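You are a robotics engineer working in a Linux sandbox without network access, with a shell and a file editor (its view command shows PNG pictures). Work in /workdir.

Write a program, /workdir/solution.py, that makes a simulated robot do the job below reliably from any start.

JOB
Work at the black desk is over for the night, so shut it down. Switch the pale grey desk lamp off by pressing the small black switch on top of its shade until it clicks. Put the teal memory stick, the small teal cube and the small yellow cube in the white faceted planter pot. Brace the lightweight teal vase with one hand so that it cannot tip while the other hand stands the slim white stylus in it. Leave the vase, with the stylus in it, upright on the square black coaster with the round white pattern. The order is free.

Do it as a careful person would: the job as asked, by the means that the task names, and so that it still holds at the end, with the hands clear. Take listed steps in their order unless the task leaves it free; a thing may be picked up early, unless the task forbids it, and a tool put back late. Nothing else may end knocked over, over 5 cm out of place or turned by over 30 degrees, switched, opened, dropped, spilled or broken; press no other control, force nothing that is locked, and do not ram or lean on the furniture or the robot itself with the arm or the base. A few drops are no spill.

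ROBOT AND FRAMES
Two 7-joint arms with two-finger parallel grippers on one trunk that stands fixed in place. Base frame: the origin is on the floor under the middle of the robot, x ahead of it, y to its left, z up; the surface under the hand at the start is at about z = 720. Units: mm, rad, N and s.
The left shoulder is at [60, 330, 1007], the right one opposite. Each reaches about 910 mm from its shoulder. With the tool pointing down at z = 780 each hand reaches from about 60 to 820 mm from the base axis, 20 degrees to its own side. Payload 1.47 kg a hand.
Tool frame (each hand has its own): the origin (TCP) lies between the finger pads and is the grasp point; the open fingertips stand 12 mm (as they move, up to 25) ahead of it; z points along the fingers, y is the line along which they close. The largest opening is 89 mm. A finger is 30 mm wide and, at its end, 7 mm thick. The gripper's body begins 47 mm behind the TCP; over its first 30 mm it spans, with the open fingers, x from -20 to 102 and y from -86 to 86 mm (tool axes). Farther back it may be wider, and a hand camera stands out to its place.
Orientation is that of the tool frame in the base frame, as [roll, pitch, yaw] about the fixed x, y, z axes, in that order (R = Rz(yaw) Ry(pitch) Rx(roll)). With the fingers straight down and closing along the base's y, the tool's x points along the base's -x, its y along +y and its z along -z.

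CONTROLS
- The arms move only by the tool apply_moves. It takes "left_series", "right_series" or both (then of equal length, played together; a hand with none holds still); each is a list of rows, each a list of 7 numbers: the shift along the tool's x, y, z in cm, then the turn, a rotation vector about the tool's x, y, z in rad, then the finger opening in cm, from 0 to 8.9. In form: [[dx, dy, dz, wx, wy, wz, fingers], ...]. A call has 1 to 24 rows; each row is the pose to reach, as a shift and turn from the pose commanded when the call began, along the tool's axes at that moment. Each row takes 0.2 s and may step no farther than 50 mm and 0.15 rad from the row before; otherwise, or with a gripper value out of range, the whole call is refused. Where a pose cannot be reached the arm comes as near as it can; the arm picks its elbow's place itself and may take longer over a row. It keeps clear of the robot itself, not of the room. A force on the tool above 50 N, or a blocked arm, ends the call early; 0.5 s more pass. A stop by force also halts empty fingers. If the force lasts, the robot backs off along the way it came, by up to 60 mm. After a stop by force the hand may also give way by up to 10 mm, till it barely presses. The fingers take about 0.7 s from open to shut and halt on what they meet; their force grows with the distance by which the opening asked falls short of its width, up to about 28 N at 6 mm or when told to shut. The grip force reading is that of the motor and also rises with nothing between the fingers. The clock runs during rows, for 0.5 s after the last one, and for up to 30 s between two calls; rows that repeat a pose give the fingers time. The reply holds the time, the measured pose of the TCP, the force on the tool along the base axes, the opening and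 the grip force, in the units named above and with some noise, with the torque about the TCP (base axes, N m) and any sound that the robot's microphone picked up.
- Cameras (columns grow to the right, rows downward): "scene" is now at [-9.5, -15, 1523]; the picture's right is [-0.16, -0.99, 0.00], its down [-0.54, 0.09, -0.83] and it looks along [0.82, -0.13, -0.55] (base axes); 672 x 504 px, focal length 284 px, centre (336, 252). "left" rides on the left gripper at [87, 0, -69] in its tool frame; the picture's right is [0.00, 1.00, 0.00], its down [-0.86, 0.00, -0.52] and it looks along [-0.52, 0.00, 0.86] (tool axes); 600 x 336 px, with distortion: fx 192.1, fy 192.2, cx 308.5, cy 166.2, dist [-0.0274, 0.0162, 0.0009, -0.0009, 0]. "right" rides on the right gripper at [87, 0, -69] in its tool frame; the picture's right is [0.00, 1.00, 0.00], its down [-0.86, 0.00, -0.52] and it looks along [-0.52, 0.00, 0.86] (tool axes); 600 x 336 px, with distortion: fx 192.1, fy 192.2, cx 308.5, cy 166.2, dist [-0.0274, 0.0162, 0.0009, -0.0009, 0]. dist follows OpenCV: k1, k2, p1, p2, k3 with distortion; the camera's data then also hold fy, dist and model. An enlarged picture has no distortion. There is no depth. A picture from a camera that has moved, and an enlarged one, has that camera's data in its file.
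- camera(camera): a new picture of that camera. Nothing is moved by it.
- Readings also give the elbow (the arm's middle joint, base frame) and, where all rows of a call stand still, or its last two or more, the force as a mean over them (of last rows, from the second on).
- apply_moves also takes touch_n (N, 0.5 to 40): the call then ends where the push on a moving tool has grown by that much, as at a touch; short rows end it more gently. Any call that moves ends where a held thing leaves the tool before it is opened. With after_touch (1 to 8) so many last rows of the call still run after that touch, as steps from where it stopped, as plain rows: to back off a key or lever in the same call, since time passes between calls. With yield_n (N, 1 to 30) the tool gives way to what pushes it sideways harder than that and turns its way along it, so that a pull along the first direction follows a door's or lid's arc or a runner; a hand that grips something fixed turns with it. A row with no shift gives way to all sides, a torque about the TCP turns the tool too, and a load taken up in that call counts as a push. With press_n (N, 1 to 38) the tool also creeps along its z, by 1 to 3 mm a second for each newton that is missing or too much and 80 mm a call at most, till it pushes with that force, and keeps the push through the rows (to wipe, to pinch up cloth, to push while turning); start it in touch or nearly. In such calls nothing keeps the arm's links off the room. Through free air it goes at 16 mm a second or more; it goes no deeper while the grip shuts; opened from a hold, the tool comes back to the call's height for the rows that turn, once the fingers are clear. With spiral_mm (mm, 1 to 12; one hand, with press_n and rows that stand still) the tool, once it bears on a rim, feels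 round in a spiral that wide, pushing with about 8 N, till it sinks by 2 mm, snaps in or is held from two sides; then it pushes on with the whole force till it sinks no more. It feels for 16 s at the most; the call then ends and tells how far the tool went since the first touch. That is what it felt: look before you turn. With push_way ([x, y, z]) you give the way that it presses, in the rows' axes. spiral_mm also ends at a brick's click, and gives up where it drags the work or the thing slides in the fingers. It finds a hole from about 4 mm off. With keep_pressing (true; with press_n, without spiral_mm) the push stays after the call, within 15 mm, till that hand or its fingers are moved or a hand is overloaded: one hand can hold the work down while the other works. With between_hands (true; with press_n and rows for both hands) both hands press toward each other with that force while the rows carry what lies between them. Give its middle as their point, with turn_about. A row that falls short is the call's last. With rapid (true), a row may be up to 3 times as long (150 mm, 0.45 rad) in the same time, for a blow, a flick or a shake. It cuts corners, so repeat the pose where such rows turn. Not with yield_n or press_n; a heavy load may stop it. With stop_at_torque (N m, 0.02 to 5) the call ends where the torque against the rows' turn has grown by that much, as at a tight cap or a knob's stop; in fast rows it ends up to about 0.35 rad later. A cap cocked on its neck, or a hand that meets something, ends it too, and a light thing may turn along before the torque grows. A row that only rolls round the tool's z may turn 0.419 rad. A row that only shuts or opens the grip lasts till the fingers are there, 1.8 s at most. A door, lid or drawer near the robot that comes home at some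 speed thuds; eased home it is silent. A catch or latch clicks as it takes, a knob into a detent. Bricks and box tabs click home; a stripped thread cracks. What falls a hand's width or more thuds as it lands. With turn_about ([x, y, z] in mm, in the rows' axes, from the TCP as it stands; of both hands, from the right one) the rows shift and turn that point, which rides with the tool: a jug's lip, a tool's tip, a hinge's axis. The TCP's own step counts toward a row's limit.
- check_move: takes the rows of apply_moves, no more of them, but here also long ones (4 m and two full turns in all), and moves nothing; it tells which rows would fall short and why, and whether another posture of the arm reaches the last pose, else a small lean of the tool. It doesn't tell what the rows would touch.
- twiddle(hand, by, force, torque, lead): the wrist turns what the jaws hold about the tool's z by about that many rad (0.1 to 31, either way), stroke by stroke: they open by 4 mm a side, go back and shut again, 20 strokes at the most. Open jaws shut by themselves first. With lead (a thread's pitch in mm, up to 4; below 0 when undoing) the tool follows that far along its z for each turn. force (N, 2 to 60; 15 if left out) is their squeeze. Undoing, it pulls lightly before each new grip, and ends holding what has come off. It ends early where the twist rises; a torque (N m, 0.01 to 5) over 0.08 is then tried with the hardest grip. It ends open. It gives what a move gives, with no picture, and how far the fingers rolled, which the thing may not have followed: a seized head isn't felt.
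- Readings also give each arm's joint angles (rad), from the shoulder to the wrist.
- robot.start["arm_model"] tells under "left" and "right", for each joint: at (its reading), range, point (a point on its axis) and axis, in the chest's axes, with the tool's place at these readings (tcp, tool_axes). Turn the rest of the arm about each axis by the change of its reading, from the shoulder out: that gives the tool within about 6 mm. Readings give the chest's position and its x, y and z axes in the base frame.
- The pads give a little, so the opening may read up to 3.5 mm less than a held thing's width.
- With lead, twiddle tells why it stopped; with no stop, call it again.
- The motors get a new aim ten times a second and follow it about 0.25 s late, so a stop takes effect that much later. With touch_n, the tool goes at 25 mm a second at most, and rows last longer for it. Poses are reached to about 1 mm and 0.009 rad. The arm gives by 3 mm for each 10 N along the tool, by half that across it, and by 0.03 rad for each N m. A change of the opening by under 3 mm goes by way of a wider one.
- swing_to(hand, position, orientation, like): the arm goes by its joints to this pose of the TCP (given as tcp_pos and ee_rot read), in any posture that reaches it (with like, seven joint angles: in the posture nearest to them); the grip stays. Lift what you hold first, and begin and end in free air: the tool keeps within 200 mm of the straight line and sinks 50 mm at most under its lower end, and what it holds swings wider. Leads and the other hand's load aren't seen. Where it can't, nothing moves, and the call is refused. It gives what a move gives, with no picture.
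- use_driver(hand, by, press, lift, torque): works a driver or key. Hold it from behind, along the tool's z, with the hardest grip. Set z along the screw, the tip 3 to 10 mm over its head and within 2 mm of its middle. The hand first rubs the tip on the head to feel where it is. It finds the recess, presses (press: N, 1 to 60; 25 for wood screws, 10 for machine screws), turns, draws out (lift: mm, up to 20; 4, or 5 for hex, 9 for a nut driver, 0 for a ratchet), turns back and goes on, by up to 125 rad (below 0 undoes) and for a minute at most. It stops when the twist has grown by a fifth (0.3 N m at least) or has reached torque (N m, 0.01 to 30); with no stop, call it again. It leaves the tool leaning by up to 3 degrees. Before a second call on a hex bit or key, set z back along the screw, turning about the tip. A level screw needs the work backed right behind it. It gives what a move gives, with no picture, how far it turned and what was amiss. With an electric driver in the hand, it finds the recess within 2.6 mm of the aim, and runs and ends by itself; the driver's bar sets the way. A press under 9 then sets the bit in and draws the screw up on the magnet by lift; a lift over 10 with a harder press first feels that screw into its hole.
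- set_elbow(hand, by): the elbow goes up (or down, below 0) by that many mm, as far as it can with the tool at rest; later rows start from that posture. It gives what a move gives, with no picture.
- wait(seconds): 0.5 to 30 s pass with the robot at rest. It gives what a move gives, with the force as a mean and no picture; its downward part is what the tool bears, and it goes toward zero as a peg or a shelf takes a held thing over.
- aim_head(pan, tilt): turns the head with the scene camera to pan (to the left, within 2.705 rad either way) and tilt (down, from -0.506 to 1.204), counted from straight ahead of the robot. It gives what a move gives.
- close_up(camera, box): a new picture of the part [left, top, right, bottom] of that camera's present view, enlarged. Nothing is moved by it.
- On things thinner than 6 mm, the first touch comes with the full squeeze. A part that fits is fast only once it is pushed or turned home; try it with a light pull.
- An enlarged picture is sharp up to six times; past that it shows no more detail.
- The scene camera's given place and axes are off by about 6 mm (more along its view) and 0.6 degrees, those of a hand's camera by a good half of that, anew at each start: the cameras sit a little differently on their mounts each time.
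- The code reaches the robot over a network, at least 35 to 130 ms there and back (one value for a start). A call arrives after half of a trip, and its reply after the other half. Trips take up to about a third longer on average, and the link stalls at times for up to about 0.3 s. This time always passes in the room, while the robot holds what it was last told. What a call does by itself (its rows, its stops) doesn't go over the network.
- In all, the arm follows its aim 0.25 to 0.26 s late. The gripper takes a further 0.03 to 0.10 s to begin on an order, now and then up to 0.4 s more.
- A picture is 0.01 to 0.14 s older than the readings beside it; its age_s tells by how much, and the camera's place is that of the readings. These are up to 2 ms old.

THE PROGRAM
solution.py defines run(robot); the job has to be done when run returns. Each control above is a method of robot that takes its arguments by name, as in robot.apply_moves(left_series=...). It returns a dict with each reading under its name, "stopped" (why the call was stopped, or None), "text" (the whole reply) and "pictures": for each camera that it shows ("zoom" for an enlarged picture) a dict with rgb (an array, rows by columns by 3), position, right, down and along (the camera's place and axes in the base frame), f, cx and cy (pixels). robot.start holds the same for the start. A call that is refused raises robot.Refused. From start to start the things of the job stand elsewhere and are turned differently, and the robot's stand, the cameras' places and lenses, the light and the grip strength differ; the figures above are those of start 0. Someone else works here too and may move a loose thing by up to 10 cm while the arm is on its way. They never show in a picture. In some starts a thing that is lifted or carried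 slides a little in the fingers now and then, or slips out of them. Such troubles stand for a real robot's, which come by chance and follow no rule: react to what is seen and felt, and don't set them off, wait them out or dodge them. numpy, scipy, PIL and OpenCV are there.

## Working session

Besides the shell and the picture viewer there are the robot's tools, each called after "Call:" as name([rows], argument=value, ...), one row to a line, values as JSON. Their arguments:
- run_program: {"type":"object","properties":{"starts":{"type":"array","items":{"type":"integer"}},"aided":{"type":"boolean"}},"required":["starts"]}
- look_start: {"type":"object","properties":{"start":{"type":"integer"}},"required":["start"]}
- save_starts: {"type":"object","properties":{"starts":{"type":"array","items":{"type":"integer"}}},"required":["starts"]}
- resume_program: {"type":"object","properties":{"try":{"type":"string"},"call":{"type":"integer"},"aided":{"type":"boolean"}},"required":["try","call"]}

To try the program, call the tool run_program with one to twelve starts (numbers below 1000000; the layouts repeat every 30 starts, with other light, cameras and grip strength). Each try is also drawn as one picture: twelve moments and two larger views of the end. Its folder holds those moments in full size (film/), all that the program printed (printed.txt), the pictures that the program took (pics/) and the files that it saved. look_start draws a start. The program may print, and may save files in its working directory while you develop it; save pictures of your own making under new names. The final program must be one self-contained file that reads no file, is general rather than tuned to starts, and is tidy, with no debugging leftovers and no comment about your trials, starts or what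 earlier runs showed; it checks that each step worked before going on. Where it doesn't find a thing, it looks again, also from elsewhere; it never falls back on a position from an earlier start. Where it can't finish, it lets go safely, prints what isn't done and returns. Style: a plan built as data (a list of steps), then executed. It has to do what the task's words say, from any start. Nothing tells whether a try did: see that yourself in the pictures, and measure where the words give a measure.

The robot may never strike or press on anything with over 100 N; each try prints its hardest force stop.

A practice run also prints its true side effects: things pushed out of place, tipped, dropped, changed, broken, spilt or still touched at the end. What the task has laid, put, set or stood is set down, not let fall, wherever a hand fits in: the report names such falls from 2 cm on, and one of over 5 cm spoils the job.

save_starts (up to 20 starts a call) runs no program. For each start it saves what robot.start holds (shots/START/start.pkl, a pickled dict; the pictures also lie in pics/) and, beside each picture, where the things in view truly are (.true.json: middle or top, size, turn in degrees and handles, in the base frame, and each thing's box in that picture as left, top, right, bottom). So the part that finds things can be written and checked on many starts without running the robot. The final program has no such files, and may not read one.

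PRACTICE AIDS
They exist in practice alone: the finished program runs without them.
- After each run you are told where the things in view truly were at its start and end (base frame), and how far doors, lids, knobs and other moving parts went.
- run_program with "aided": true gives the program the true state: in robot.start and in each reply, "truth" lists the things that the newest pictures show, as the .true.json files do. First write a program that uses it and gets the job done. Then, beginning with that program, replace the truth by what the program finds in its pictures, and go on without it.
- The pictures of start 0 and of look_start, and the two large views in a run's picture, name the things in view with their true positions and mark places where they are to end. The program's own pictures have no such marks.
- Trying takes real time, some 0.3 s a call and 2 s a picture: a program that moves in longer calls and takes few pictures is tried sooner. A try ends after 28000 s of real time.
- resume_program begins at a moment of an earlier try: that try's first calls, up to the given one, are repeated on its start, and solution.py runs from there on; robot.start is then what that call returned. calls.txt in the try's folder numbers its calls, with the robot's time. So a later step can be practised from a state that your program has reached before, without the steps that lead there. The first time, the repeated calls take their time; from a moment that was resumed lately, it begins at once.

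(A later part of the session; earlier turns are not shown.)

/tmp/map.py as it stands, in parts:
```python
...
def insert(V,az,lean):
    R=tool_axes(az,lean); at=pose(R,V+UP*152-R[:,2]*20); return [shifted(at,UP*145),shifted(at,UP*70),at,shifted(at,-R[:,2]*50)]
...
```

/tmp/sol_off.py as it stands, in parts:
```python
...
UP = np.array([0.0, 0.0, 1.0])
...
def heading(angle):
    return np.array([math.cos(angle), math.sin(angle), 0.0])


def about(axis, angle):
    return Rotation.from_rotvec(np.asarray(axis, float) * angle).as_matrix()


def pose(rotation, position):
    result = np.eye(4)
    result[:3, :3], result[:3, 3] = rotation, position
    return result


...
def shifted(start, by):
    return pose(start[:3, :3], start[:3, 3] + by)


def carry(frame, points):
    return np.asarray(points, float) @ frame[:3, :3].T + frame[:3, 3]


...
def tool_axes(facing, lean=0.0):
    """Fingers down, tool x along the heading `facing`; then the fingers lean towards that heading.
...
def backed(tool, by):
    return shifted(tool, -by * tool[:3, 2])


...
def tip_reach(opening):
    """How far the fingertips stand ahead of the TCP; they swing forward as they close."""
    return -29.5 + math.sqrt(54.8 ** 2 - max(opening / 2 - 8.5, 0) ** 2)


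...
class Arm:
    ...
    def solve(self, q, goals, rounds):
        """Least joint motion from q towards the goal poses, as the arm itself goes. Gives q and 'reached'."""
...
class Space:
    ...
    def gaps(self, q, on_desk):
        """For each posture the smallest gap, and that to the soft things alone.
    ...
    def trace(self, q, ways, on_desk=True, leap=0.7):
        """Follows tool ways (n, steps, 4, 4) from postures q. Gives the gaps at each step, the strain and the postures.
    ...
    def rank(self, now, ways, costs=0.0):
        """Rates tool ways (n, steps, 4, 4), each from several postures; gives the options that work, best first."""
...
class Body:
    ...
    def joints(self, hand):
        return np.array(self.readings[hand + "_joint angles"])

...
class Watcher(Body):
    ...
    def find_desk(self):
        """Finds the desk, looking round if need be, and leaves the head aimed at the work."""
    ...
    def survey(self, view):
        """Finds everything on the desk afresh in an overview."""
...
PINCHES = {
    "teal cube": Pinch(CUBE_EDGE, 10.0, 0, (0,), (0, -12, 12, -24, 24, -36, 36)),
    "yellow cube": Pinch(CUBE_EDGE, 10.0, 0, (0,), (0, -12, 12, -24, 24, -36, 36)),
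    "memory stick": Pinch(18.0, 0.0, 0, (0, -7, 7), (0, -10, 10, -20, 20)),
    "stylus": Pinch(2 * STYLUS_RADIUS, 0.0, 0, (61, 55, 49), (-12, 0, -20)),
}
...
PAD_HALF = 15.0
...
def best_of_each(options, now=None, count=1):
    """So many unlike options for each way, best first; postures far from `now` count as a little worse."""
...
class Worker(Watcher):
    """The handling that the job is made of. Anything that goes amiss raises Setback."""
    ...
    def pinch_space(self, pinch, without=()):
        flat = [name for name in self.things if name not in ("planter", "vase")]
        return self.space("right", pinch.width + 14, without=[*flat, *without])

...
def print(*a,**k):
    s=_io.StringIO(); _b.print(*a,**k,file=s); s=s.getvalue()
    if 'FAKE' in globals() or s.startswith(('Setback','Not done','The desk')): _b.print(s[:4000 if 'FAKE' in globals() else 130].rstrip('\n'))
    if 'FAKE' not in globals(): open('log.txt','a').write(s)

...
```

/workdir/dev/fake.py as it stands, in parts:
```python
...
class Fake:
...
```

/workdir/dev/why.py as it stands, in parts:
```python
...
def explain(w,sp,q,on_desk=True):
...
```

```bash
cd /workdir && cat off.sh build.sh dev/offline.py dev/fake.py dev/why.py dev/p_log.py dev/p_truth.py dev/p_cmp.py; ls runs/030_start244/pics; ls -d runs/*start4 runs/*start34 runs/*start64 runs/*start94 runs/*start124 runs/*start154 runs/*start184 runs/*start214 2>/dev/null; nproc
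```

```text
#!/bin/bash
# offline plan check on two cores: off.sh starts...
cd /workdir; export OMP_NUM_THREADS=1 OPENBLAS_NUM_THREADS=1; A=(); B=(); k=0
for s in "$@"; do if (( k++ % 2 )); then A+=($s); else B+=($s); fi; done
python3 -W ignore dev/offline.py "${A[@]}" > /tmp/a.txt 2>&1 & python3 -W ignore dev/offline.py "${B[@]}" > /tmp/b.txt 2>&1; wait
cat /tmp/a.txt /tmp/b.txt | sort -n | cut -c1-330
#!/bin/bash
# usage: build.sh [dev files appended]
cd /workdir; cat src/*.py "$@" > solution.py; python3 -c "import ast;ast.parse(open('solution.py').read())" && wc -l solution.py
import sys,io,os,time,contextlib,traceback; sys.path.insert(0,'/workdir/dev'); os.chdir('/tmp')
from fake import *
S=load(); Body=S['Body']
def one(s,verbose):
    S['RANDOM']=np.random.default_rng(s); f=Fake(s,S); W=[]; init=S['Watcher'].__init__
    def i2(self,r): init(self,r); W.append(self); f.worker=self
    S['Watcher'].__init__=i2; low={}; stage=[{}]
    def hook(h,q):
        w=W[0]; old=w.readings; w.readings={**old,**f.r}
        sp=w.space(h,max(f.r[h+'_opening'],1),without=list(w.things)+['lamp cap','vase']); sp.load=None; soft=sp.soft; sp.soft=[]
        g=sp.gaps(q[None],True)[0][0]; m,r=w.arms[h].balls(q[None],f.r[h+'_opening']); lead=(S['gap_to'](soft,m)-r).min(); w.readings=old
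        T=w.arms[h].tool_poses(q[None])[0]; y=(T[:3,3]-80*T[:3,2])@w.desk_frame[:3,1]; run,y0=stage[0].get(h,(0,y)); run=(run+abs(y-y0))*(lead<4); stage[0][h]=(run,y); low['drag']=max(low.get('drag',0),run)
        if f.hold[h] and f.hold[h][0][0]['name']!='printed vase':
            t=f.hold[h][0][0]; c=np.array(t['centre']); e=S['carry'](np.linalg.inv(w.desk_frame),c)[:2].min(); key='S' if t['name']=='stylus' else 'C'
            c0=stage[0].get(id(t),c); stage[0][id(t)]=c; low[key]=low.get(key,0)+np.linalg.norm(c-c0)*np.clip(1-e/(40+.6*(c[2]-720)),0,1)
        if stage[0].get('route'):
            tall=[x for n in ('vase','planter') if n in w.things for x in w.things[n].solids()]
            oh='left' if h=='right' else 'right'; om,orr=w.arms[oh].balls(np.array(f.r[oh+'_joint angles'])[None],f.r[oh+'_opening'])
            if np.linalg.norm(T[:3,3]-stage[0]['route'][0])>50 and np.linalg.norm(T[:3,3]-stage[0]['route'][1])>50:
                low['tall']=min(low.get('tall',99),(S['gap_to'](tall,m)-r).min()); low['arm']=min(low.get('arm',99),S['ball_gaps'](m,r,om,orr)[0])
        if g<8:
            gg={n:float((so.moved(w.desk_frame).distance(m[0])-r)[6:].min()) for n,so in S['FURNITURE'].items()}; n=min(gg,key=gg.get)
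            print('   TIGHT',h,round(g),np.round(f.r[h+'_tcp_pos']),n,round(gg[n]))
        low['gap']=min(low.get('gap',99),g); low['lead']=min(low.get('lead',99),lead); low['strain']=max(low.get('strain',0),sp.strain(q[None])[0])
    fol=Body.follow
    def f2(self,hand,leg):
        stage[0]['route']=leg.poses is not None and (self.tool(hand)[:3,3],leg.poses[-1,:3,3])
        try: return fol(self,hand,leg)
        finally: stage[0]['route']=None
    Body.follow=f2
    f.hook=hook; out=io.StringIO(); t=time.time(); res='ok'
    try:
        with contextlib.redirect_stdout(sys.stdout if verbose else out): S['run'](f)
    except Exception as e:
        res=repr(e)+' '+' '.join(x.name for x in traceback.extract_tb(e.__traceback__)[1:] if x.name!='_w')
        if verbose: traceback.print_exc()
    Body.follow=fol; S['Watcher'].__init__=init; o=out.getvalue()
    print(s,res,'sim %.0f cpu %.0f calls %d swings %d'%(f.t,time.time()-t,f.n,f.swings),{k:round(float(v)) for k,v in low.items()},'short',o.count('FALLS'),[l[14:] for l in o.split('\n') if l.startswith(('== carry','== put_'))][:-1],[l for l in o.split('\n') if l and l[0] not in ' =' and not l.startswith(('desk','cubes','The desk'))],flush=True)
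    open(f'/tmp/off{s}.txt','w').write(o)
a=sys.argv[1:]; v='-v' in a
for s in [int(x) for x in a if x!='-v']: one(s,v)
"A kinematic stand-in for the robot, to try plans offline."
import os,pickle,json,numpy as np,time
from scipy.spatial.transform import Rotation
WID={'test cube':21,'memory stick':17,'stylus':8,'printed vase':83}
class Fake:
    class Refused(Exception): pass
    def __init__(s,start,S,verbose=True):
        s.start=pickle.load(open(f'/workdir/shots/{start%30}/start.pkl','rb')); s.S=S; s.v=verbose
        s.arms={h:S['Arm'](h,s.start) for h in ('left','right')}; s.t=0; s.n=0; s.hold={'left':None,'right':None}; s.hook=None; s.swings=0; s.ax={}; s.rng=np.random.default_rng(start); s.trouble=start>=30; s.moves=2; s.slips=1
        s.T=json.load(open(f'/workdir/shots/{start%30}/pics/000_scene.true.json'))['things']
        for c in ('right','left'):
            s.T+=[t for t in json.load(open(f'/workdir/shots/{start%30}/pics/000_{c}.true.json'))['things'] if t['name'] not in [u['name'] for u in s.T]]
        s.start['truth']=json.loads(json.dumps(s.T)); s.r=dict(s.start)
    def _set(s,h,q):
        T=s.arms[h].tool_poses(q[None])[0]
        s.r[h+'_joint angles']=list(q); s.r[h+'_tcp_pos']=list(T[:3,3]); s.r[h+'_ee_rot']=list(Rotation.from_matrix(T[:3,:3]).as_euler('xyz'))
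        if s.hold[h]:
            for (t,c),a in zip(s.hold[h],s.ax[h]):
                t['centre']=list(T[:3,:3]@c+T[:3,3]); a=T[:3,:3]@a; t['yaw']=np.degrees(np.arctan2(a[1],a[0]))
        if s.hook: s.hook(h,q)
    def _rep(s,**k): s.n+=1; return dict(s.r,stopped=None,text='click' if 0 else '',pictures=k.get('p',{}),time=round(s.t,1),truth=json.loads(json.dumps(s.T)))
    def swing_to(s,hand,position,orientation,like):
        d=np.abs(np.array(like)-s.r[hand+'_joint angles']).max(); s.t+=.6+d*1.2; s.swings+=1
        s._set(hand,np.array(like)); return s._rep()
    def apply_moves(s,**k):
        for h in s.arms:
            rows=k.get(h+'_series')
            if not rows: continue
            q=np.array(s.r[h+'_joint angles']);T0=s.arms[h].tool_poses(q[None])[0]; s.t+=.5+.2*len(rows); prev=np.zeros(6)
            for row in rows:
                assert np.linalg.norm(np.array(row[:3])-prev[:3])<=5 and (Rotation.from_rotvec(prev[3:]).inv()*Rotation.from_rotvec(row[3:6])).magnitude()<=.15,'row too long'; prev=np.array(row[:6])
                T=T0@s.S['pose'](Rotation.from_rotvec(row[3:6]).as_matrix(),np.array(row[:3])*10)
                q,ok=s.arms[h].solve(q[None],T,8);q=q[0]
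                if not ok[0]: print('  FALLS SHORT',h,np.round(T[:3,3]),q.round(2))
                if not s.hold[h]: s.r[h+'_opening']=row[6]*10
                elif row[6]>0: s.hold[h]=None; s.r[h+'_opening']=row[6]*10
                s._set(h,q)
            if rows[-1][6]==0 and not s.hold[h] and len(rows)==1:
                c=[(max(0,np.linalg.norm((T[:3,3]-t['centre'])[:2])-{'stylus':60,'memory stick':15}.get(t['name'],0)),i) for i,t in enumerate(s.T) if t['name'] in WID and abs(T[2,3]-t['centre'][2])<60]
                c=[(abs(d)-20*(s.T[i]['name']=='printed vase'),i) for d,i in c if abs(d)<20]
                if c:
                    t=s.T[min(c)[1]]; ts=[t]+[u for u in s.T if t['name']=='printed vase' and u['name']=='stylus' and u['centre'][2]>770 and h=='right']
                    s.hold[h]=[(u,T[:3,:3].T@(u['centre']-T[:3,3])) for u in ts]; s.r[h+'_opening']=WID[t['name']]
                    if t['name']=='printed vase': s.r[h+'_opening']=83 if T[2,3]<800 else 68
                    if t['name']=='memory stick' and abs(np.cos(np.radians(t['yaw']))*T[0,1]+np.sin(np.radians(t['yaw']))*T[1,1])>.7: s.r[h+'_opening']=53
                    s.ax[h]=[T[:3,:3].T@[np.cos(np.radians(u['yaw'])),np.sin(np.radians(u['yaw'])),0] for u in ts]
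            if s.trouble and len(rows)>8:
                if s.hold[h] and s.slips and s.hold[h][0][0]['name']!='printed vase' and s.rng.random()<.12 and not 'touch_n' in k:
                    t=s.hold[h][0][0]; s.hold[h]=None; s.r[h+'_opening']=0; s.slips-=1; t['centre'][2]=724; s.shove(t,60,'slip'); return dict(s._rep(),stopped='the held thing left the tool')
                near=[t for t in s.T if t['name'] in (*WID,'coaster','printed planter') and 50<np.linalg.norm(T[:3,3]-t['centre'])<150 and s.loose(t)]
                if near and s.moves and s.rng.random()<.25 and not 'touch_n' in k: s.moves-=1; s.shove(near[s.rng.integers(len(near))],100,'move')
        return s._rep()
    def loose(s,t):
        return all(t is not u for h in s.hold.values() for u,_ in h or []) and all(u is t or np.hypot(*np.subtract(u['centre'],t['centre'])[:2])>25 for u in s.T)
    def shove(s,t,by,what):
        S=s.S; w=s.worker; name={'printed vase':'vase','printed planter':'planter','test cube':'teal cube'}.get(t['name'],t['name']); r={'vase':50,'planter':48,'coaster':60,'stylus':10}.get(name,25)
        others=w.in_room(S['FURNITURE'].values())+[x for u in s.T if u is not t for n in [{'printed vase':'vase','printed planter':'planter','test cube':'teal cube'}.get(u['name'],u['name'])] if n in S['KINDS'] for x in S['Thing'](n,S['at_height'](u['centre'],720),np.radians(u['yaw'])).solids()]
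        for _ in range(200):
            c=np.array(t['centre'])+S['heading'](s.rng.uniform(0,7))*s.rng.uniform(.4,1)*by; P=np.array([S['at_height'](c,725)+k*S['heading'](np.radians(t['yaw']))*(name=='stylus') for k in (-83,-40,0,40,83)])
            L=S['carry'](np.linalg.inv(w.desk_frame),P)
            if S['gap_to'](others,P).min()>r+8 and L[:,:2].min()>r*.7 and L[:,0].max()<430 and L[:,1].max()<500:
                print(what,name,np.round(t['centre'][:2]),np.round(c[:2])); t['centre']=list(c); return
    def camera(s,camera): return s._rep(p={camera:s.start['pictures'][camera]})
    def __getattr__(s,n):
        return lambda **k: s._rep()
def load():
    S={'FAKE':1}; exec(compile(open(os.environ.get('SOL','/workdir/solution.py')).read(),'solution.py','exec'),S); return S
"Runs a layout offline till its first Setback and tells what limited the last rank() calls."
import sys,io,os,contextlib,traceback,collections; sys.path.insert(0,'/workdir/dev'); os.chdir('/tmp')
from fake import *
S=load(); globals().update({k:v for k,v in S.items() if not k.startswith('_')})
def explain(w,sp,q,on_desk=True):
    m,r=sp.arm.balls(q[None],sp.opening,sp.load); m=m[0]
    link=np.concatenate([sp.arm.link_of,np.full(len(HAND_BALLS),7),np.full(len(r)-len(sp.arm.link_of)-len(HAND_BALLS),8)])
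    named=[('trunk',s) for s in TRUNK]+list(zip(FURNITURE,w.in_room(FURNITURE.values())))+[(n,s) for n,t in w.things.items() for s in t.solids()]
    out=[]
    for s in sp.solids:
        n=[n for n,t in named if np.allclose(t.middle,s.middle)]; g=s.distance(m)-r; g[link<2]=999; out.append((g.min(),n[0] if n else '?',link[g.argmin()]))
    g=sp.desk.distance(m)-r; g[link<2]=999; g[(link==8)&(g>-4)]=99; out.append((g.min(),'desk',link[g.argmin()]))
    l=np.minimum(link,7)
    for near,far in ((l<=2,l>=5),((l==3)|(l==4),l==7)): out.append((ball_gaps(m[None][:,near],r[near],m[None][:,far],r[far])[0],'self',-1))
    out.append((ball_gaps(m[None][:,l>1],r[l>1],*sp.other_balls)[0],'other',-1))
    g,n,k=min(out); return round(float(g)),n,int(k)
def go(s):
    S['RANDOM']=np.random.default_rng(s); f=Fake(s,S); calls=[]; rank=Space.rank; W=[]; init=Watcher.__init__
    def i2(self,r): init(self,r); W.append(self); f.worker=self
    Watcher.__init__=i2
    def r2(self,now,ways,*a,**k):
        o=rank(self,now,ways,*a,**k); calls.append((W[0],'left' if self.arm is W[0].arms['left'] else 'right',self,np.array(ways),o)); return o
    Space.rank=r2; rec=getattr(Worker,'recover',None)
    def stop(self,*a):
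        if 'Setback' in out.getvalue(): raise KeyError('stop')
    Worker.recover=stop; out=io.StringIO()
    try:
        with contextlib.redirect_stdout(out): S['run'](f)
        print(s,'ok')
    except Exception as e: print(s,repr(e),[l for l in out.getvalue().split('\n') if l and l[0] not in ' ='][2:])
    Space.rank=rank; Watcher.__init__=init; Worker.recover=rec
    return calls
def tell(c,top=6):
    w,hand,sp,ways,o=c; arm=sp.arm
    print(' ',hand,'ways',ways.shape,'options',len(o),'now',w.joints(hand).round(1),w.tool(hand)[:3,3].round(),'gap now',explain(w,w.space(hand),w.joints(hand),False))
    for x in o[:top]: print('    opt',round(x.cost,1),x.index,x.postures[0].round(1),x.postures[-1].round(1),ways[x.index,0,:3,3].round(),'free',explain(w,w.space(hand),x.postures[0],False))
    if o: return
    idx=np.repeat(np.arange(len(ways)),30); q,ok=arm.solve(np.random.uniform(arm.low,arm.high,(len(idx),7))*.7,ways[idx,0],30); idx,q=idx[ok],q[ok]; Q=[q]; good=np.ones(len(q),bool)
    for k in range(1,ways.shape[1]): a,ok=arm.solve(Q[-1],ways[idx,k],6); good&=ok; Q.append(a)
    G=np.array([sp.clearance(q,True) for q in Q]); g=np.where(good,G.min(0),-999); seen=set()
    for j in np.argsort(-g):
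        if idx[j] in seen: continue
        seen.add(idx[j]); k=G[:,j].argmin(); T=ways[idx[j],k]
        print('    way',idx[j],'step',k,explain(w,sp,Q[k][j]),T[:3,3].round(),'z',T[:3,2].round(2),Q[k][j].round(1),good[j])
        if len(seen)>=top: break
if __name__=='__main__':
    n=1
    for a in sys.argv[1:]:
        if a[0]=='-': n=int(a[1:]); continue
        for c in go(int(a))[-n:]: tell(c)


# ---- logging (practice only)
import time as _time, json as _json
_call0=Body.call
def _call(self,name,**k):
    t=_time.time(); think=t-getattr(self,'_t',t)
    try: r=_call0(self,name,**k)
    except Setback as e:
        print('   !',e); raise
    self.n=getattr(self,'n',0)+1; self._t=_time.time()
    h=k.get('hand') or ('left' if 'left_series' in k else 'right')
    std=('time','left_','right_','chest','head pan',"right joints allow","left joints allow","stopped in")
    extra=[l[:100] for l in r['text'].split('\n') if l and not l.startswith(std)]
    if name in('swing_to','apply_moves','wait','set_elbow'):
        print(f"  [{self.n}] t={r.get('time')} ({think:.0f}+{_time.time()-t:.0f}s) {name[:5]} {h[0]}{len(k.get(h+'_series',[]))} {np.round(r[h+'_tcp_pos'],1).tolist()} F={r.get(h+'_mean force',r[h+'_ft_force'])} w={r[h+'_opening']} q={np.round(r[h+'_joint angles'],1).tolist()}", (r['stopped'] or '')[:110], extra or '')
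    else:
        self.pic=getattr(self,'pic',0)+bool(r.get('pictures'))
        print(f"  [{self.n}] {name} {k.get('camera','')} pic {self.pic}")
    seen={}
    for t in r.get('truth',[]):
        if t['name'] in ('memory stick','printed planter','printed vase','stylus','coaster','test cube'):
            key=t['name']+('2' if t['name'] in seen else ''); seen[key]=t['centre']
    was=getattr(self,'_was',{})
    if 'test cube2' not in seen: seen.pop('test cube',None)
    held=[x.name for x in getattr(self,'held',{}).values() if x]
    for key,c in seen.items():
        if key in was and math.dist(c,was[key])>2.5 and not any(n.split()[-1] in key for n in held): print('      MOVED',key,was[key],'->',c)
    self._was={**was,**seen}
    return r
Body.call=_call
def _note(self,*what):
    keep={kk:(v.tolist() if hasattr(v,'tolist') else v) for kk,v in self.readings.items() if kk not in('pictures','arm_model','text')}
    keep.update(what=what,pic=getattr(self,'pic',0),desk=self.desk_frame.tolist(),cubes=getattr(self,'_cubes',None),stowed=sorted(self.stowed),
        things={n:[*t.foot,t.yaw] for n,t in self.things.items()},held={h:x and [x.name,x.frame.tolist()] for h,x in self.held.items()})
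    open('state.jsonl','a').write(_json.dumps(keep)+'\n')
Body.note=_note
_fol=Body.follow
def _follow(self,hand,leg):
    r=_fol(self,hand,leg); d=np.abs(self.joints(hand)-leg.posture).max()
    if d>.1: print('       posture off by %.2f'%d)
    return r
Body.follow=_follow
for _n in ('switch_lamp_off','stow','pick','carry_vase','stand_stylus','lower_stylus','park','put_aside','put_vase_aside','recover','brace_vase'):
    if hasattr(Worker,_n):
        def _w(self,*a,_f=getattr(Worker,_n),_n=_n,**k):
            print('==',_n,*[np.round(x) if isinstance(x,np.ndarray) and x.ndim==1 else x if isinstance(x,str) else '' for x in a]); return _f(self,*a,**k)
        setattr(Worker,_n,_w)
import builtins as _b, io as _io
def print(*a,**k):
    s=_io.StringIO(); _b.print(*a,**k,file=s); s=s.getvalue()
    if 'FAKE' in globals() or s.startswith(('Setback','Not done','The desk')): _b.print(s[:4000 if 'FAKE' in globals() else 130].rstrip('\n'))
    if 'FAKE' not in globals(): open('log.txt','a').write(s)

# ---- truth-backed sight (practice only)
import sys as _sys
_TN={'memory stick':'memory stick','printed planter':'planter','printed vase':'vase','stylus':'stylus','coaster':'coaster'}
def _truth(self):
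    out={}; cubes=[t for t in self.readings.get('truth',[]) if t['name']=='test cube']
    for t in self.readings.get('truth',[]):
        if t['name'] in _TN: out[_TN[t['name']]]=t
    if not hasattr(self,'_cubes'):
        v=self.head; y=[]
        for t in cubes:
            u,w=v.pixels(t['centre']).astype(int); c=v.rgb[w-5:w+6,u-5:u+6]; y.append((c[...,0]-c[...,1]).mean())
        self._cubes=['teal cube','yellow cube'] if y[0]<y[1] else ['yellow cube','teal cube']; print('cubes',self._cubes)
    if len(cubes)==2: out.update(zip(self._cubes,cubes))
    self._last={**getattr(self,'_last',{}),**out}
    return self._last
def _thing(self,name):
    t=_truth(self)[name]; return Thing(name,at_height(t['centre'],DESK_Z),radians(t['yaw']))
def _glance(self,hand,name):
    self.call('camera',camera=hand); self.note('spot',hand,name)
    for n in ('vase','planter',name):
        if n in self.things and not (self.held['right'] and self.held['right'].name==n): self.things[n]=_thing(self,n)
    return self.things[name]
def _survey(self,view=None):
    pts=carry(self.desk_frame,np.vstack([WORK_AREA,WORK_AREA+UP*60]))
    self.call('close_up',camera='scene',box=self.head.box(pts)); self.note('survey')
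    T=_truth(self); self.things={}
    for n in KINDS:
        if n in T:
            home={'stylus':'vase'}.get(n,'planter')
            if n in PINCHES and apart(T[n]['centre'],T[home]['centre'])<35: self.stowed.add(n); self.offered.add(n)
            else: self.things[n]=_thing(self,n); self.stowed.discard(n); self.offered.discard(n)
def _desk(self):
    T={t['name']:t for t in self.readings['truth']}; _truth(self)
    if 'masking tape roll' in T:
        t=T['masking tape roll']; R=about(UP,radians(t['yaw']+90)); self.desk_frame=pose(R,t['centre']-R@[525,-615,1080])@pose(np.eye(3),[280,-395,0])
    else: self.desk_frame=pose(np.eye(3),[280,-595,0])
    self.move_desk(self.desk_frame); self.lead=self.lead+self.desk_frame[:3,1]*1.5
    print('desk',self.desk_frame[:3,3])
def _sight_switch(self,guess):
    p=carry(self.tool('right'),(87,0,-69)); return [(p,unit(carry(self.desk_frame,SWITCH_PLACE)-p))]
def _glow(self):
    self.call('camera',camera='right'); self.note('glow'); self._g=getattr(self,'_g',1)*0.5; return self._g
def _seen_in(self,name):
    self.call('camera',camera='right'); self.note('inplanter',name); T=_truth(self); print('    ',T[name],T['planter']['centre']); return apart(T[name]['centre'],T['planter']['centre'])<32
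def _seen_vase(self,view):
    self.note('invase'); T=_truth(self); print('    ',T['stylus'],T['vase']); return apart(T['stylus']['centre'],T['vase']['centre'])<20
def _sight_stylus(self,tip,down):
    self.call('camera',camera='left'); self.note('hanging',tip.tolist(),down.tolist()); T=_truth(self)
    c=carry(np.linalg.inv(self.tool('right')),T['stylus']['centre']); c[1]=0
    grip=tip-down*(STYLUS_HALF+PINCHES['stylus'].asides[0]); d=unit(c-grip); t=c+d*STYLUS_HALF
    print('    ',T['stylus'],'tip',tip.round(1),'->',t.round(1))
    return at_height(T['vase']['centre'],DESK_Z+VASE_HEIGHT),t,d
def _slide(self):
    h=self.held['right']; c=carry(np.linalg.inv(self.tool('right')),_truth(self)[h.name]['centre']); m=carry(h.frame,KINDS[h.name].solids[0].middle)
    print('     in hand',c.round(1),'thought',m.round(1),_truth(self)[h.name]['tilt']); return (c-m)[0] if h.name=='memory stick' else 0.0
Watcher.glance=_glance; Watcher.calibrate=lambda *a:None; Watcher.survey=_survey; Watcher.find_desk=_desk; Watcher.sight_switch=_sight_switch; Watcher.align_desk=lambda s,p:None
Watcher.lamp_glow=_glow; Watcher.seen_in_planter=_seen_in; Watcher.seen_in_vase=_seen_vase; Watcher.sight_stylus=_sight_stylus; Watcher.slide_in_hand=_slide

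Watcher.overview=lambda s:None; Watcher.align_head=lambda s,v:setattr(s,"head_aligned",True)
Watcher.scan=lambda self,hand,names:_survey(self)
_seen_in0=Watcher.seen_in_planter
def _seen_in2(self,name):
    self._k=getattr(self,'_k',0)+1
    return _seen_in0(self,name) and self._k!=2
Watcher.seen_in_planter=_seen_in2

# ---- perception against truth (practice only)
_TN={'memory stick':'memory stick','planter':'printed planter','vase':'printed vase','stylus':'stylus','coaster':'coaster','teal cube':'test cube','yellow cube':'test cube'}
def _err(self,thing):
    c=[t for t in self.readings.get('truth',[]) if t['name']==_TN[thing.name]]
    s=f"{thing.name} {thing.foot[:2].round().tolist()} {math.degrees(thing.yaw):.0f}"
    if not c: return s
    t=min(c,key=lambda t:apart(t['centre'],thing.foot)); d=(thing.foot-t['centre'])[:2]
    return s+f" err {d.round(1).tolist()} {math.degrees(wrapped(thing.yaw-radians(t['yaw']),2*math.pi/KINDS[thing.name].sides)):.0f}"+(' BAD' if np.linalg.norm(d)>14 else '')
def _wrap(name,tell):
    f=getattr(Watcher,name)
    def w(self,*a,**k):
        r=f(self,*a,**k); print('    >>',name,tell(self,r,*a)); self.note(name,*[x if isinstance(x,str) else x.tolist() for x in a if isinstance(x,(str,np.ndarray))]); return r
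    setattr(Watcher,name,w)
def _leadtxt(self): return 'lead y '+str((carry(np.linalg.inv(self.desk_frame),self.lead)[::8,1]-LEAD[::8,1]).round().tolist())
def _tr(self,*names): return [(t['name'],t['centre'],t.get('tilt')) for t in self.readings.get('truth',[]) if t['name'] in names]
_wrap('find_desk',lambda s,r:(s.desk_frame[:3,3].round(1),round(math.degrees(math.atan2(s.desk_frame[1,0],s.desk_frame[0,0])),1)))
_wrap('align_desk',lambda s,r,p:(p.round(1),s.desk_frame[:3,3].round(1),s.camera_errors['scene'].round(1),[t for t in s.readings.get('truth',[]) if 'switch' in t['name']]))
_wrap('calibrate',lambda s,r,h:s.camera_errors[h].round(1))
_wrap('sight_switch',lambda s,r,v:len(r))
_wrap('lamp_glow',lambda s,r:round(float(r),3))
_wrap('align_head',lambda s,r,v:s.camera_errors['scene'].round(1))
_wrap('survey',lambda s,r,v:'; '.join(_err(s,t) for t in s.things.values())+f' stowed {sorted(s.stowed)} '+_leadtxt(s))
_wrap('scan',lambda s,r,*a:'; '.join(_err(s,t) for t in s.things.values()))
_wrap('glance',lambda s,r,h,n:(_err(s,r) if r else n+' NOT SEEN')+(' '+_leadtxt(s) if n not in BULKY else ''))
_wrap('seen_in_planter',lambda s,r,n:(r,_tr(s,_TN[n],'printed planter')))
_wrap('seek_covered_coaster',lambda s,r,v,l:'coaster' in s.things)
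_wrap('seen_in_vase',lambda s,r,h:(r,_tr(s,'stylus','printed vase')))
_wrap('sight_stylus',lambda s,r,t,d:(r[0].round(1),'tip',t.round(1),r[1].round(1),'down',d.round(2),r[2].round(2),'middle',carry(s.tool('right'),r[1]-STYLUS_HALF*r[2]).round(1),_tr(s,'stylus','printed vase')))
_seek0=Watcher.seek
def _seek(self,view,name,*a,**k):
    r=_seek0(self,view,name,*a,**k); print(f'       seek {name} {r[0]:.2f}',end=''); return r
Watcher.seek=_seek
000_left.json
000_left.png
000_right.json
000_right.png
000_scene.json
000_scene.png
001_left.json
001_left.png
002_right.json
002_right.png
004_scene.json
004_scene.png
005_zoom.json
005_zoom.png
010_right.json
010_right.png
012_right.json
012_right.png
016_right.json
016_right.png
022_right.json
022_right.png
025_zoom.json
025_zoom.png
028_right.json
028_right.png
031_right.json
031_right.png
039_right.json
039_right.png
045_right.json
045_right.png
048_zoom.json
048_zoom.png
051_zoom.json
051_zoom.png
052_zoom.json
052_zoom.png
053_zoom.json
053_zoom.png
057_right.json
057_right.png
065_right.json
065_right.png
072_right.json
072_right.png
075_zoom.json
075_zoom.png
083_right.json
083_right.png
098_right.json
098_right.png
115_left.json
115_left.png
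119_left.json
119_left.png
129_left.json
129_left.png
134_zoom.json
134_zoom.png
140_right.json
140_right.png
148_right.json
148_right.png
149_zoom.json
149_zoom.png
157_zoom.json
157_zoom.png
158_zoom.json
158_zoom.png
159_zoom.json
159_zoom.png
160_zoom.json
160_zoom.png
161_zoom.json
161_zoom.png
163_zoom.json
163_zoom.png
164_zoom.json
164_zoom.png
runs/012_start4
runs/013_start64
runs/017_start124
runs/019_start154
2
```

View /workdir/runs/030_start244/pics/048_zoom.png

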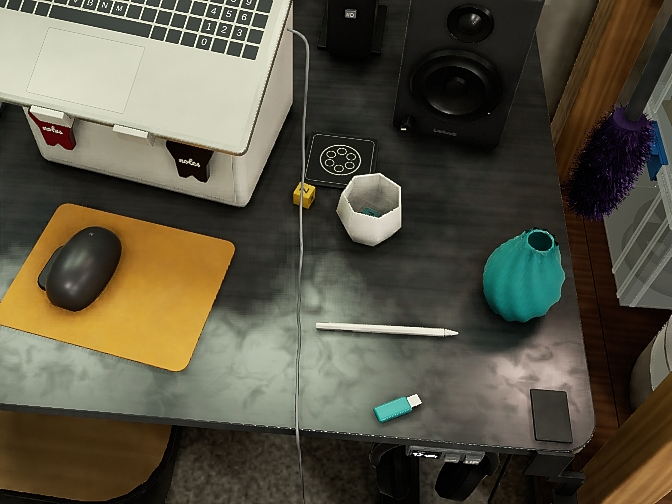

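View /workdir/runs/030_start244/pics/045_right.png

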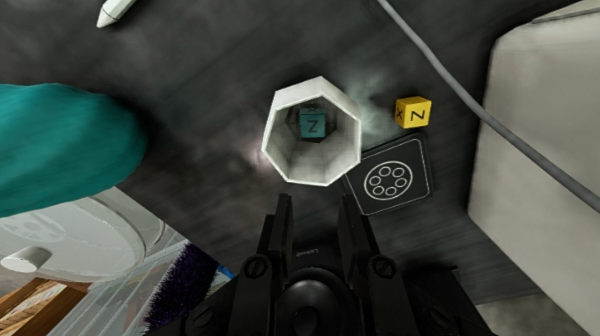

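```bash
cd /workdir && grep -v "^ " /tmp/off4.txt | head -40; for r in 012_start4 013_start64 017_start124 019_start154; do echo == $r; cat runs/$r/printed.txt | grep -i "setback\|done\|shut" | head; done; grep -n -A14 "pick yellow" runs/019_start154/log.txt | cut -c1-220 | tail -50; grep "align_desk\|find_desk" runs/0*/log.txt | cut -c1-200 | tail -60
```

```text
cubes ['teal cube', 'yellow cube']
desk [ 280. -295.    0.]
== switch_lamp_off
== park left
== park right
== stow teal cube
== pick teal cube  
== park left
== park right
== stow yellow cube
== pick yellow cube  
== pick yellow cube  
Setback: the right hand has no room to take the yellow cube.
== recover
== park left
== park right
== stow yellow cube
== pick yellow cube  
== park left
== park right
== stow memory stick
== pick memory stick  
== park left
== park right
== stand_stylus
== pick stylus  
== brace_vase 
== brace_vase 
== lower_stylus [-142.    0.   52.] [-1.  0.  0.]
== park left
== park right
== carry_vase [672.   3. 724.]
== park left
== park right
The desk is shut down.
== 012_start4
    >> align_desk (array([ 749.4, -147.9, 1424.9]), array([ 280. , -297.8,    0. ]), array([-5.9, -0.1,  0. ]), [{'name': 'desk lamp switch', 'centre': [751.0, -147.0, 1421.0], 'handles': [[750.0, -147.0, 1423.0]], 'moves': 'slides', 'axis': [0.36, 0.21, -0.91], 'now': -0.0, 'shut_open': [0.0, 2.0]}])
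Setback: the right hand has no room to take the yellow cube.
Setback: the right hand has no room to take the stylus.
Setback: the stylus is not where it was.
Setback: the stylus is not where it was.
Not done: stand the stylus in the braced vase; leave the vase on the coaster.
== 013_start64
    >> align_desk (array([ 751.1, -147.5, 1423.8]), array([ 283. , -301.2,    0. ]), array([-12.3,  -7.4,   0. ]), [{'name': 'desk lamp switch', 'centre': [751.0, -147.0, 1421.0], 'handles': [[750.0, -147.0, 1423.0]], 'moves': 'slides', 'axis': [0.36, 0.21, -0.91], 'now': -0.0, 'shut_open': [0.0, 2.0]}])
Setback: the right hand has no room to take the yellow cube.
The desk is shut down.
== 017_start124
Setback: the vase is not to be seen where it was.
Setback: not to be found: vase.
Setback: not to be found: vase.
Setback: not to be found: vase.
Setback: not to be found: vase.
Setback: not to be found: vase.
Setback: not to be found: vase.
Setback: not to be found: vase.
Setback: not to be found: vase.
Setback: not to be found: vase.
== 019_start154
Setback: the vase slides in the fingers.
The desk is shut down.
64:== pick yellow cube  
65-  [40] t=113.5 (55+19s) apply r24 [563.5, 5.5, 922.7] F=[0.9, -0.3, 0.2] w=40.2 q=[0.2, 0.4, 0.5, 1.7, -0.1, 0.9, 2.0]  
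66-  [41] t=115.8 (0+7s) apply r4 [592.3, 26.9, 831.6] F=[0.0, 0.5, 0.3] w=40.2 q=[0.3, 0.6, 0.3, 1.6, -0.1, 0.7, 2.4]  
67-  [42] camera right pic 15
68-       seek vase 0.05       seek planter 0.78       seek yellow cube 0.76    >> glance yellow cube [599.0, 49.0] 63 lead y [5.0, 5.0, 4.0, 4.0, 8.0, 6.0, 1.0]
69-  [43] t=119.4 (3+12s) apply r5 [596.0, 40.7, 774.9] F=[-0.7, -0.3, 2.6] w=40.2 q=[0.4, 0.7, 0.2, 1.6, -0.1, 0.6, 2.7]  
70-  [44] t=121.6 (0+7s) apply r8 [597.2, 45.7, 759.5] F=[0.6, -0.3, 2.9] w=40.4 q=[0.4, 0.8, 0.2, 1.6, -0.1, 0.6, 2.7]  
71-  [45] t=122.8 (0+6s) apply r1 [597.1, 46.3, 761.0] F=[-0.13, -0.16, 5.08] w=22.0 q=[0.4, 0.8, 0.2, 1.6, -0.1, 0.6, 2.7]  
72-  [46] t=124.4 (0+9s) apply r4 [595.9, 43.7, 789.2] F=[0.1, 0.0, 0.3] w=22.0 q=[0.4, 0.7, 0.2, 1.6, -0.1, 0.6, 2.7]  
73-  [47] t=133.7 (25+58s) apply r3 [576.8, -20.6, 848.5] F=[-0.2, 0.2, -1.2] w=22.0 q=[0.3, 0.5, 0.2, 1.8, -0.1, 0.8, 2.7]  
74-  [48] camera right pic 16
75-       seek vase 0.10       seek planter 0.72    >> glance planter [562.0, -39.0] 39
76-  [49] t=136.1 (5+14s) apply r3 [560.2, -41.7, 836.5] F=[-0.5, 0.8, -1.0] w=22.0 q=[0.3, 0.4, 0.2, 1.9, -0.1, 0.7, 2.6]  
77-  [50] t=138.9 (0+18s) apply r24 [561.1, -38.5, 811.4] F=[1.1, 0.8, -0.1] w=22.0 q=[0.3, 0.5, 0.2, 1.9, -0.1, 0.7, 2.6] stopped in row 11 (right hand): the force on the tool changed by as much as was asked; the comman
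78-  [51] t=140.1 (0+8s) apply r3 [560.0, -41.8, 836.3] F=[0.4, -1.4, -0.8] w=22.0 q=[0.3, 0.4, 0.2, 1.9, -0.0, 0.7, 2.6]  
runs/019_start167/log.txt:    >> find_desk (array([ 284.1, -300.8,    0. ]), 0.3)
runs/019_start167/log.txt:    >> align_desk (array([ 750.9, -147.8, 1423.1]), array([ 281.8, -298.6,    0. ]), array([0., 0., 0.]), [])
runs/019_start168/log.txt:    >> find_desk (array([ 237.6, -341.2,    0. ]), -0.1)
runs/019_start168/log.txt:    >> align_desk (array([ 699. , -195.6, 1423.6]), array([ 228.8, -342.8,    0. ]), array([0., 0., 0.]), [])
runs/019_start169/log.txt:    >> find_desk (array([ 288.2, -280.7,    0. ]), 0.2)
runs/019_start169/log.txt:    >> align_desk (array([ 750.7, -146.8, 1424. ]), array([ 281.3, -296.7,    0. ]), array([0., 0., 0.]), [])
runs/019_start170/log.txt:    >> find_desk (array([ 223.3, -344.2,    0. ]), -0.1)
runs/019_start170/log.txt:    >> align_desk (array([ 700.9, -196.8, 1422.7]), array([ 230.7, -344. ,    0. ]), array([0., 0., 0.]), [])
runs/019_start172/log.txt:    >> find_desk (array([ 228.9, -433.7,    0. ]), 0.6)
runs/019_start172/log.txt:    >> align_desk (array([ 698.7, -295.3, 1424.5]), array([ 230.2, -448. ,    0. ]), array([0., 0., 0.]), [])
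runs/019_start174/log.txt:    >> find_desk (array([ 264.7, -361.4,   -0. ]), -0.2)
runs/019_start174/log.txt:    >> align_desk (array([ 749.4, -197.5, 1421.1]), array([ 278.9, -343.8,   -0. ]), array([0., 0., 0.]), [])
runs/026_start180/log.txt:    >> find_desk (array([ 278.2, -388.4,    0. ]), -0.4)
runs/026_start180/log.txt:    >> align_desk (array([ 750.2, -249.4, 1418.7]), array([ 279. , -393.8,    0. ]), array([0., 0., 0.]), [])
runs/026_start183/log.txt:    >> find_desk (array([ 277. , -402.5,    0. ]), -0.3)
runs/026_start183/log.txt:    >> align_desk (array([ 748.9, -249.8, 1422.3]), array([ 278.1, -395. ,    0. ]), array([0., 0., 0.]), [])
runs/026_start185/log.txt:    >> find_desk (array([ 286.1, -386.2,    0. ]), -0.1)
runs/026_start185/log.txt:    >> align_desk (array([ 750.4, -246.2, 1421. ]), array([ 280.1, -393.4,    0. ]), array([0., 0., 0.]), [])
runs/026_start186/log.txt:    >> find_desk (array([ 276.5, -296.6,    0. ]), -0.1)
runs/026_start186/log.txt:    >> align_desk (array([ 750.4, -146.8, 1421.2]), array([ 280.1, -293.7,    0. ]), array([0., 0., 0.]), [])
runs/026_start187/log.txt:    >> find_desk (array([ 285.7, -286.4,    0. ]), 0.5)
runs/026_start187/log.txt:    >> align_desk (array([ 750.1, -146.9, 1421.9]), array([ 281.3, -298.7,    0. ]), array([0., 0., 0.]), [])
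runs/026_start189/log.txt:    >> find_desk (array([ 238.6, -345.8,    0. ]), 0.3)
runs/026_start189/log.txt:    >> align_desk (array([ 701.3, -198.3, 1420.8]), array([ 232.1, -349.1,    0. ]), array([0., 0., 0.]), [])
runs/026_start191/log.txt:    >> find_desk (array([ 279.7, -399.6,    0. ]), -0.4)
runs/026_start191/log.txt:    >> align_desk (array([ 749.4, -246.4, 1422. ]), array([ 278.3, -390.7,    0. ]), array([0., 0., 0.]), [])
runs/026_start192/log.txt:    >> find_desk (array([ 283.8, -296.8,    0. ]), 0.3)
runs/026_start192/log.txt:    >> align_desk (array([ 750.4, -148.2, 1424.2]), array([ 281.3, -299. ,    0. ]), array([0., 0., 0.]), [])
runs/026_start194/log.txt:    >> find_desk (array([ 280.3, -598. ,    0. ]), 1.0)
runs/026_start194/log.txt:    >> align_desk (array([ 750.6, -448.4, 1421. ]), array([ 283.2, -604.2,    0. ]), array([0., 0., 0.]), [])
runs/026_start195/log.txt:    >> find_desk (array([ 282.4, -343.7,    0. ]), 0.2)
runs/026_start195/log.txt:    >> align_desk (array([ 751.1, -197.1, 1422.3]), array([ 281.7, -347. ,    0. ]), array([0., 0., 0.]), [])
runs/026_start196/log.txt:    >> find_desk (array([ 276.7, -344.6,   -0. ]), -0.2)
runs/026_start196/log.txt:    >> align_desk (array([ 750.9, -198. , 1423. ]), array([ 280.4, -344.3,   -0. ]), array([0., 0., 0.]), [])
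runs/026_start201/log.txt:    >> find_desk (array([ 291.3, -395.7,    0. ]), -0.1)
runs/026_start201/log.txt:    >> align_desk (array([ 749.1, -248.2, 1423.6]), array([ 278.8, -395.4,    0. ]), array([0., 0., 0.]), [])
runs/029_start203/log.txt:    >> find_desk (array([ 225.4, -298.7,    0. ]), 0.2)
runs/029_start203/log.txt:    >> align_desk (array([ 701.4, -147. , 1421.8]), array([ 232. , -296.8,    0. ]), array([0., 0., 0.]), [])
runs/029_start205/log.txt:    >> find_desk (array([ 229.4, -352.3,    0. ]), 0.0)
runs/029_start205/log.txt:    >> align_desk (array([ 699.8, -197.9, 1420.9]), array([ 229.9, -346.1,    0. ]), array([0., 0., 0.]), [])
runs/029_start206/log.txt:    >> find_desk (array([ 219.4, -382.4,    0. ]), 0.2)
runs/029_start206/log.txt:    >> align_desk (array([ 699.7, -245.8, 1421.5]), array([ 230.3, -395.7,    0. ]), array([0., 0., 0.]), [])
runs/029_start207/log.txt:    >> find_desk (array([ 233.3, -303. ,    0. ]), -0.1)
runs/029_start207/log.txt:    >> align_desk (array([ 700.7, -145.9, 1422.5]), array([ 230.4, -293.1,    0. ]), array([0., 0., 0.]), [])
runs/029_start208/log.txt:    >> find_desk (array([ 237. , -358.3,    0. ]), -0.3)
runs/029_start208/log.txt:    >> align_desk (array([ 701.4, -198.1, 1421.1]), array([ 230.6, -343.4,    0. ]), array([0., 0., 0.]), [])
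runs/029_start209/log.txt:    >> find_desk (array([ 209.9, -416.7,    0. ]), -44.9)
runs/029_start209/log.txt:    >> align_desk (array([ 639. , -634.7, 1420.8]), array([ 201.7, -407.6,    0. ]), array([0., 0., 0.]), [])
runs/029_start215/log.txt:    >> find_desk (array([ 274.6, -406. ,    0. ]), -0.1)
runs/029_start215/log.txt:    >> align_desk (array([ 751.2, -246.4, 1422.2]), array([ 281. , -393.6,    0. ]), array([0., 0., 0.]), [])
runs/029_start217/log.txt:    >> find_desk (array([ 278.4, -302.6,   -0. ]), -0.2)
runs/029_start217/log.txt:    >> align_desk (array([ 750.2, -146.3, 1422.5]), array([ 279.6, -292.5,   -0. ]), array([0., 0., 0.]), [])
runs/029_start218/log.txt:    >> find_desk (array([ 289.6, -341. ,    0. ]), 0.3)
runs/029_start218/log.txt:    >> align_desk (array([ 751.2, -196.3, 1422.8]), array([ 282.1, -347.1,    0. ]), array([0., 0., 0.]), [])
runs/029_start222/log.txt:    >> find_desk (array([ 283.1, -289.4,    0. ]), 0.1)
runs/029_start222/log.txt:    >> align_desk (array([ 750.6, -149.2, 1422.7]), array([ 281. , -298.3,    0. ]), array([0., 0., 0.]), [])
runs/029_start225/log.txt:    >> find_desk (array([ 296.4, -348.1,    0. ]), 0.0)
runs/029_start225/log.txt:    >> align_desk (array([ 750.2, -196.2, 1424.1]), array([ 280.3, -344.4,    0. ]), array([0., 0., 0.]), [])
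runs/029_start226/log.txt:    >> find_desk (array([ 283.8, -336.1,    0. ]), 0.1)
runs/029_start226/log.txt:    >> align_desk (array([ 750.5, -197.3, 1420.5]), array([ 280.8, -346.2,    0. ]), array([0., 0., 0.]), [])
```

```bash
cd /workdir && ./build.sh dev/p_log.py dev/p_truth.py && cp solution.py /tmp/sol_off.py; ./build.sh
cat > dev/x1.py <<'EOF'
import sys,os; sys.path.insert(0,'/workdir/dev'); os.chdir('/tmp')
from why import *
def setup(s,d=(0,0),yaw=0):
    f=Fake(s,S); w=Worker(f); f.worker=w; w.find_desk(); w.survey(None)
    lead=w.lead; w.desk_frame=shifted(w.desk_frame@pose(about(UP,radians(yaw)),0*UP),np.array([*d,0.])); return w
def ways_for(thing,side,lean,dyaw=0,roll=0,above=10):
    facing=thing.yaw+side*math.pi/2+radians(dyaw); lean=radians(lean)
    tip=thing.foot+UP*(above+PAD_HALF*abs(math.sin(lean)))
    axes=about(heading(facing),radians(roll))@tool_axes(facing,lean); tool=pose(axes,tip-axes[:,2]*tip_reach(22))
    return [backed(tool,75),backed(tool,30),tool,*[shifted(tool,u*UP) for u in (6,15,25,35)]]
def best(w,sp,way):
    arm=sp.arm; ways=np.array([way]*60); q,ok=arm.solve(np.random.uniform(arm.low,arm.high,(60,7))*.7,ways[:,0],30); q=q[ok]
    if not len(q): return 'noik'
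    g,st,P=sp.trace(q,ways[ok]); j=g.min(1).argmax(); k=g[j].argmin()
    return round(float(g[j].min())),int(k),explain(w,sp,P[j,k]),'soft',round(float(min(sp.gaps(P[j],True)[1])))
if __name__=='__main__':
    w=setup(4); w.lead_give=60; t=w.things['yellow cube']; print(t.foot,t.yaw,carry(np.linalg.inv(w.desk_frame),t.foot))
    sp=w.pinch_space(PINCHES['yellow cube'])
    for side in range(4):
        for lean in (-60,-48,-36,-24,-12,0,12,24,36,48,60):
            print(side,round(math.degrees(t.yaw)+90*side),lean,best(w,sp,ways_for(t,side,lean)))
EOF
SOL=/tmp/sol_off.py python3 -W ignore dev/x1.py
```

```text
2167 solution.py
2048 solution.py
cubes ['teal cube', 'yellow cube']
desk [ 280. -295.    0.]
  [1] close_up scene pic 0
[599.  47. 720.] -0.3665191429188092 [319. 342. 720.]
0 -21 -60 noik
0 -21 -48 noik
0 -21 -36 noik
0 -21 -24 noik
0 -21 -12 (-13, 0, (-13, 'laptop', 7), 'soft', -23)
0 -21 0 (-18, 0, (-18, 'laptop', 7), 'soft', -25)
0 -21 12 (-30, 0, (-30, 'laptop', 7), 'soft', -6)
0 -21 24 (-36, 0, (-36, 'laptop', 7), 'soft', -20)
0 -21 36 (-33, 0, (-33, 'laptop', 7), 'soft', -7)
0 -21 48 (-13, 0, (-13, 'laptop', 7), 'soft', -6)
0 -21 60 (-19, 0, (-19, 'laptop', 7), 'soft', -1)
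1 69 -60 noik
1 69 -48 noik
1 69 -36 noik
1 69 -24 noik
1 69 -12 (-61, 0, (-61, 'laptop stand', 7), 'soft', -8)
1 69 0 (-41, 0, (-41, 'laptop stand', 7), 'soft', -25)
1 69 12 (-24, 0, (-24, 'laptop', 7), 'soft', -4)
1 69 24 (-8, 0, (-8, 'laptop', 7), 'soft', -16)
1 69 36 (-6, 6, (-6, 'laptop', 7), 'soft', -21)
1 69 48 (-11, 0, (-11, 'things on the bench', 4), 'soft', 32)
1 69 60 (-16, 0, (-16, 'planter', 8), 'soft', 43)
2 159 -60 (-14, 1, (-14, 'desk', 7), 'soft', -10)
2 159 -48 (-14, 0, (-14, 'laptop', 7), 'soft', -6)
2 159 -36 (-34, 0, (-34, 'laptop', 7), 'soft', -6)
2 159 -24 (-36, 0, (-36, 'laptop', 7), 'soft', -4)
2 159 -12 (-30, 0, (-30, 'laptop', 7), 'soft', -8)
2 159 0 (-18, 0, (-18, 'laptop', 7), 'soft', -25)
2 159 12 (-13, 0, (-13, 'laptop', 7), 'soft', -23)
2 159 24 noik
2 159 36 noik
2 159 48 noik
2 159 60 noik
3 249 -60 (-16, 0, (-16, 'planter', 8), 'soft', 43)
3 249 -48 (-11, 0, (-11, 'things on the bench', 4), 'soft', 32)
3 249 -36 (-14, 0, (-14, 'things on the bench', 4), 'soft', 20)
3 249 -24 (-16, 2, (-16, 'planter', 7), 'soft', -14)
3 249 -12 (4, 6, (4, 'laptop', 7), 'soft', -23)
3 249 0 (-28, 0, (-28, 'laptop', 7), 'soft', -25)
3 249 12 (-54, 0, (-54, 'laptop', 7), 'soft', -8)
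3 249 24 noik
3 249 36 noik
3 249 48 noik
3 249 60 noik
```

```bash
cd /workdir && cat > dev/x2.py <<'EOF'
from x1 import *
w=setup(4); w.lead_give=60; t=w.things['yellow cube']
sp=w.pinch_space(PINCHES['yellow cube'])
keys=list(itertools.product(range(4),(-60,-48,-42,-36,-24,-12,0,12,24,36,42,48,60),(0,-15,15,-30,30,45),(0,-12,12,-24,24)))
res={}
for k0 in range(0,len(keys),60):
    ks=keys[k0:k0+60]; ways=[ways_for(t,*k) for k in ks]
    for o in best_of_each(sp.rank(w.joints('right'),ways)):
        g,soft=sp.gaps(o.postures,True); hard=min(explain(w,sp,q) for q in o.postures); res[ks[o.index]]=(round(float(o.cost),1),hard,round(float(soft.min())))
for k in sorted(res,key=lambda k:(abs(k[2])+abs(k[3]),res[k][0])): print(k,res[k])
EOF
cd dev; SOL=/tmp/sol_off.py OMP_NUM_THREADS=1 python3 -W ignore x2.py | head -90
```

```text
cubes ['teal cube', 'yellow cube']
desk [ 280. -295.    0.]
  [1] close_up scene pic 0
(3, -12, 0, 0) (7.3, (4, 'laptop', 7), -23)
(3, -12, 0, -12) (8.2, (3, 'planter', 7), -15)
(3, -12, -15, 0) (6.8, (4, 'laptop', 7), -29)
(3, -12, 15, 0) (7.2, (4, 'laptop', 7), -18)
(0, 60, 0, 24) (4.1, (11, 'planter', 8), -17)
(1, 24, 0, 24) (4.4, (9, 'laptop stand', 7), 1)
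(0, 48, 0, 24) (7.0, (2, 'planter', 8), -15)
(1, 24, -15, 12) (6.9, (8, 'planter', 7), -15)
(3, -12, 15, -12) (7.0, (5, 'planter', 7), -11)
(3, -12, 15, 12) (7.7, (3, 'laptop', 7), -18)
(3, -12, -15, -12) (8.3, (3, 'planter', 7), -19)
(1, 36, 15, 12) (10.2, (2, 'laptop', 7), -12)
(3, -12, -30, 0) (6.1, (5, 'laptop', 7), -28)
(3, -12, 30, 0) (6.5, (6, 'laptop', 7), -18)
(1, 24, -15, 24) (6.9, (5, 'planter', 7), -6)
(3, 0, -15, -24) (7.7, (4, 'speaker', 6), -5)
(3, 0, -30, -12) (5.8, (7, 'laptop', 7), -27)
(3, -24, 30, -12) (6.0, (4, 'planter', 7), -3)
(3, -12, 30, 12) (8.0, (3, 'planter', 7), -14)
(3, -12, -30, -12) (8.3, (3, 'planter', 7), -24)
(3, -12, 45, 0) (6.9, (5, 'laptop', 7), -19)
(2, -12, 45, 0) (7.2, (2, 'laptop', 7), -31)
(0, -12, 30, 24) (4.3, (8, 'planter', 7), 2)
(3, 0, -30, -24) (4.6, (12, 'planter', 7), -6)
(2, 12, 30, -24) (6.1, (8, 'planter', 7), 2)
(3, -36, -30, 24) (6.3, (5, 'planter', 7), -18)
(1, 12, -30, 24) (7.3, (6, 'planter', 7), -10)
(0, 12, -30, 24) (7.5, (2, 'laptop', 7), -28)
(3, -42, -30, 24) (7.9, (2, 'planter', 8), -15)
(2, 0, 45, -12) (5.7, (13, 'laptop', 7), -28)
(2, -36, 45, 12) (7.4, (2, 'planter', 8), -18)
(0, 0, 45, 24) (7.2, (6, 'planter', 7), -6)
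(2, 0, 45, -24) (7.2, (6, 'planter', 7), -6)
(3, 0, 45, 24) (7.3, (3, 'planter', 7), -26)
```

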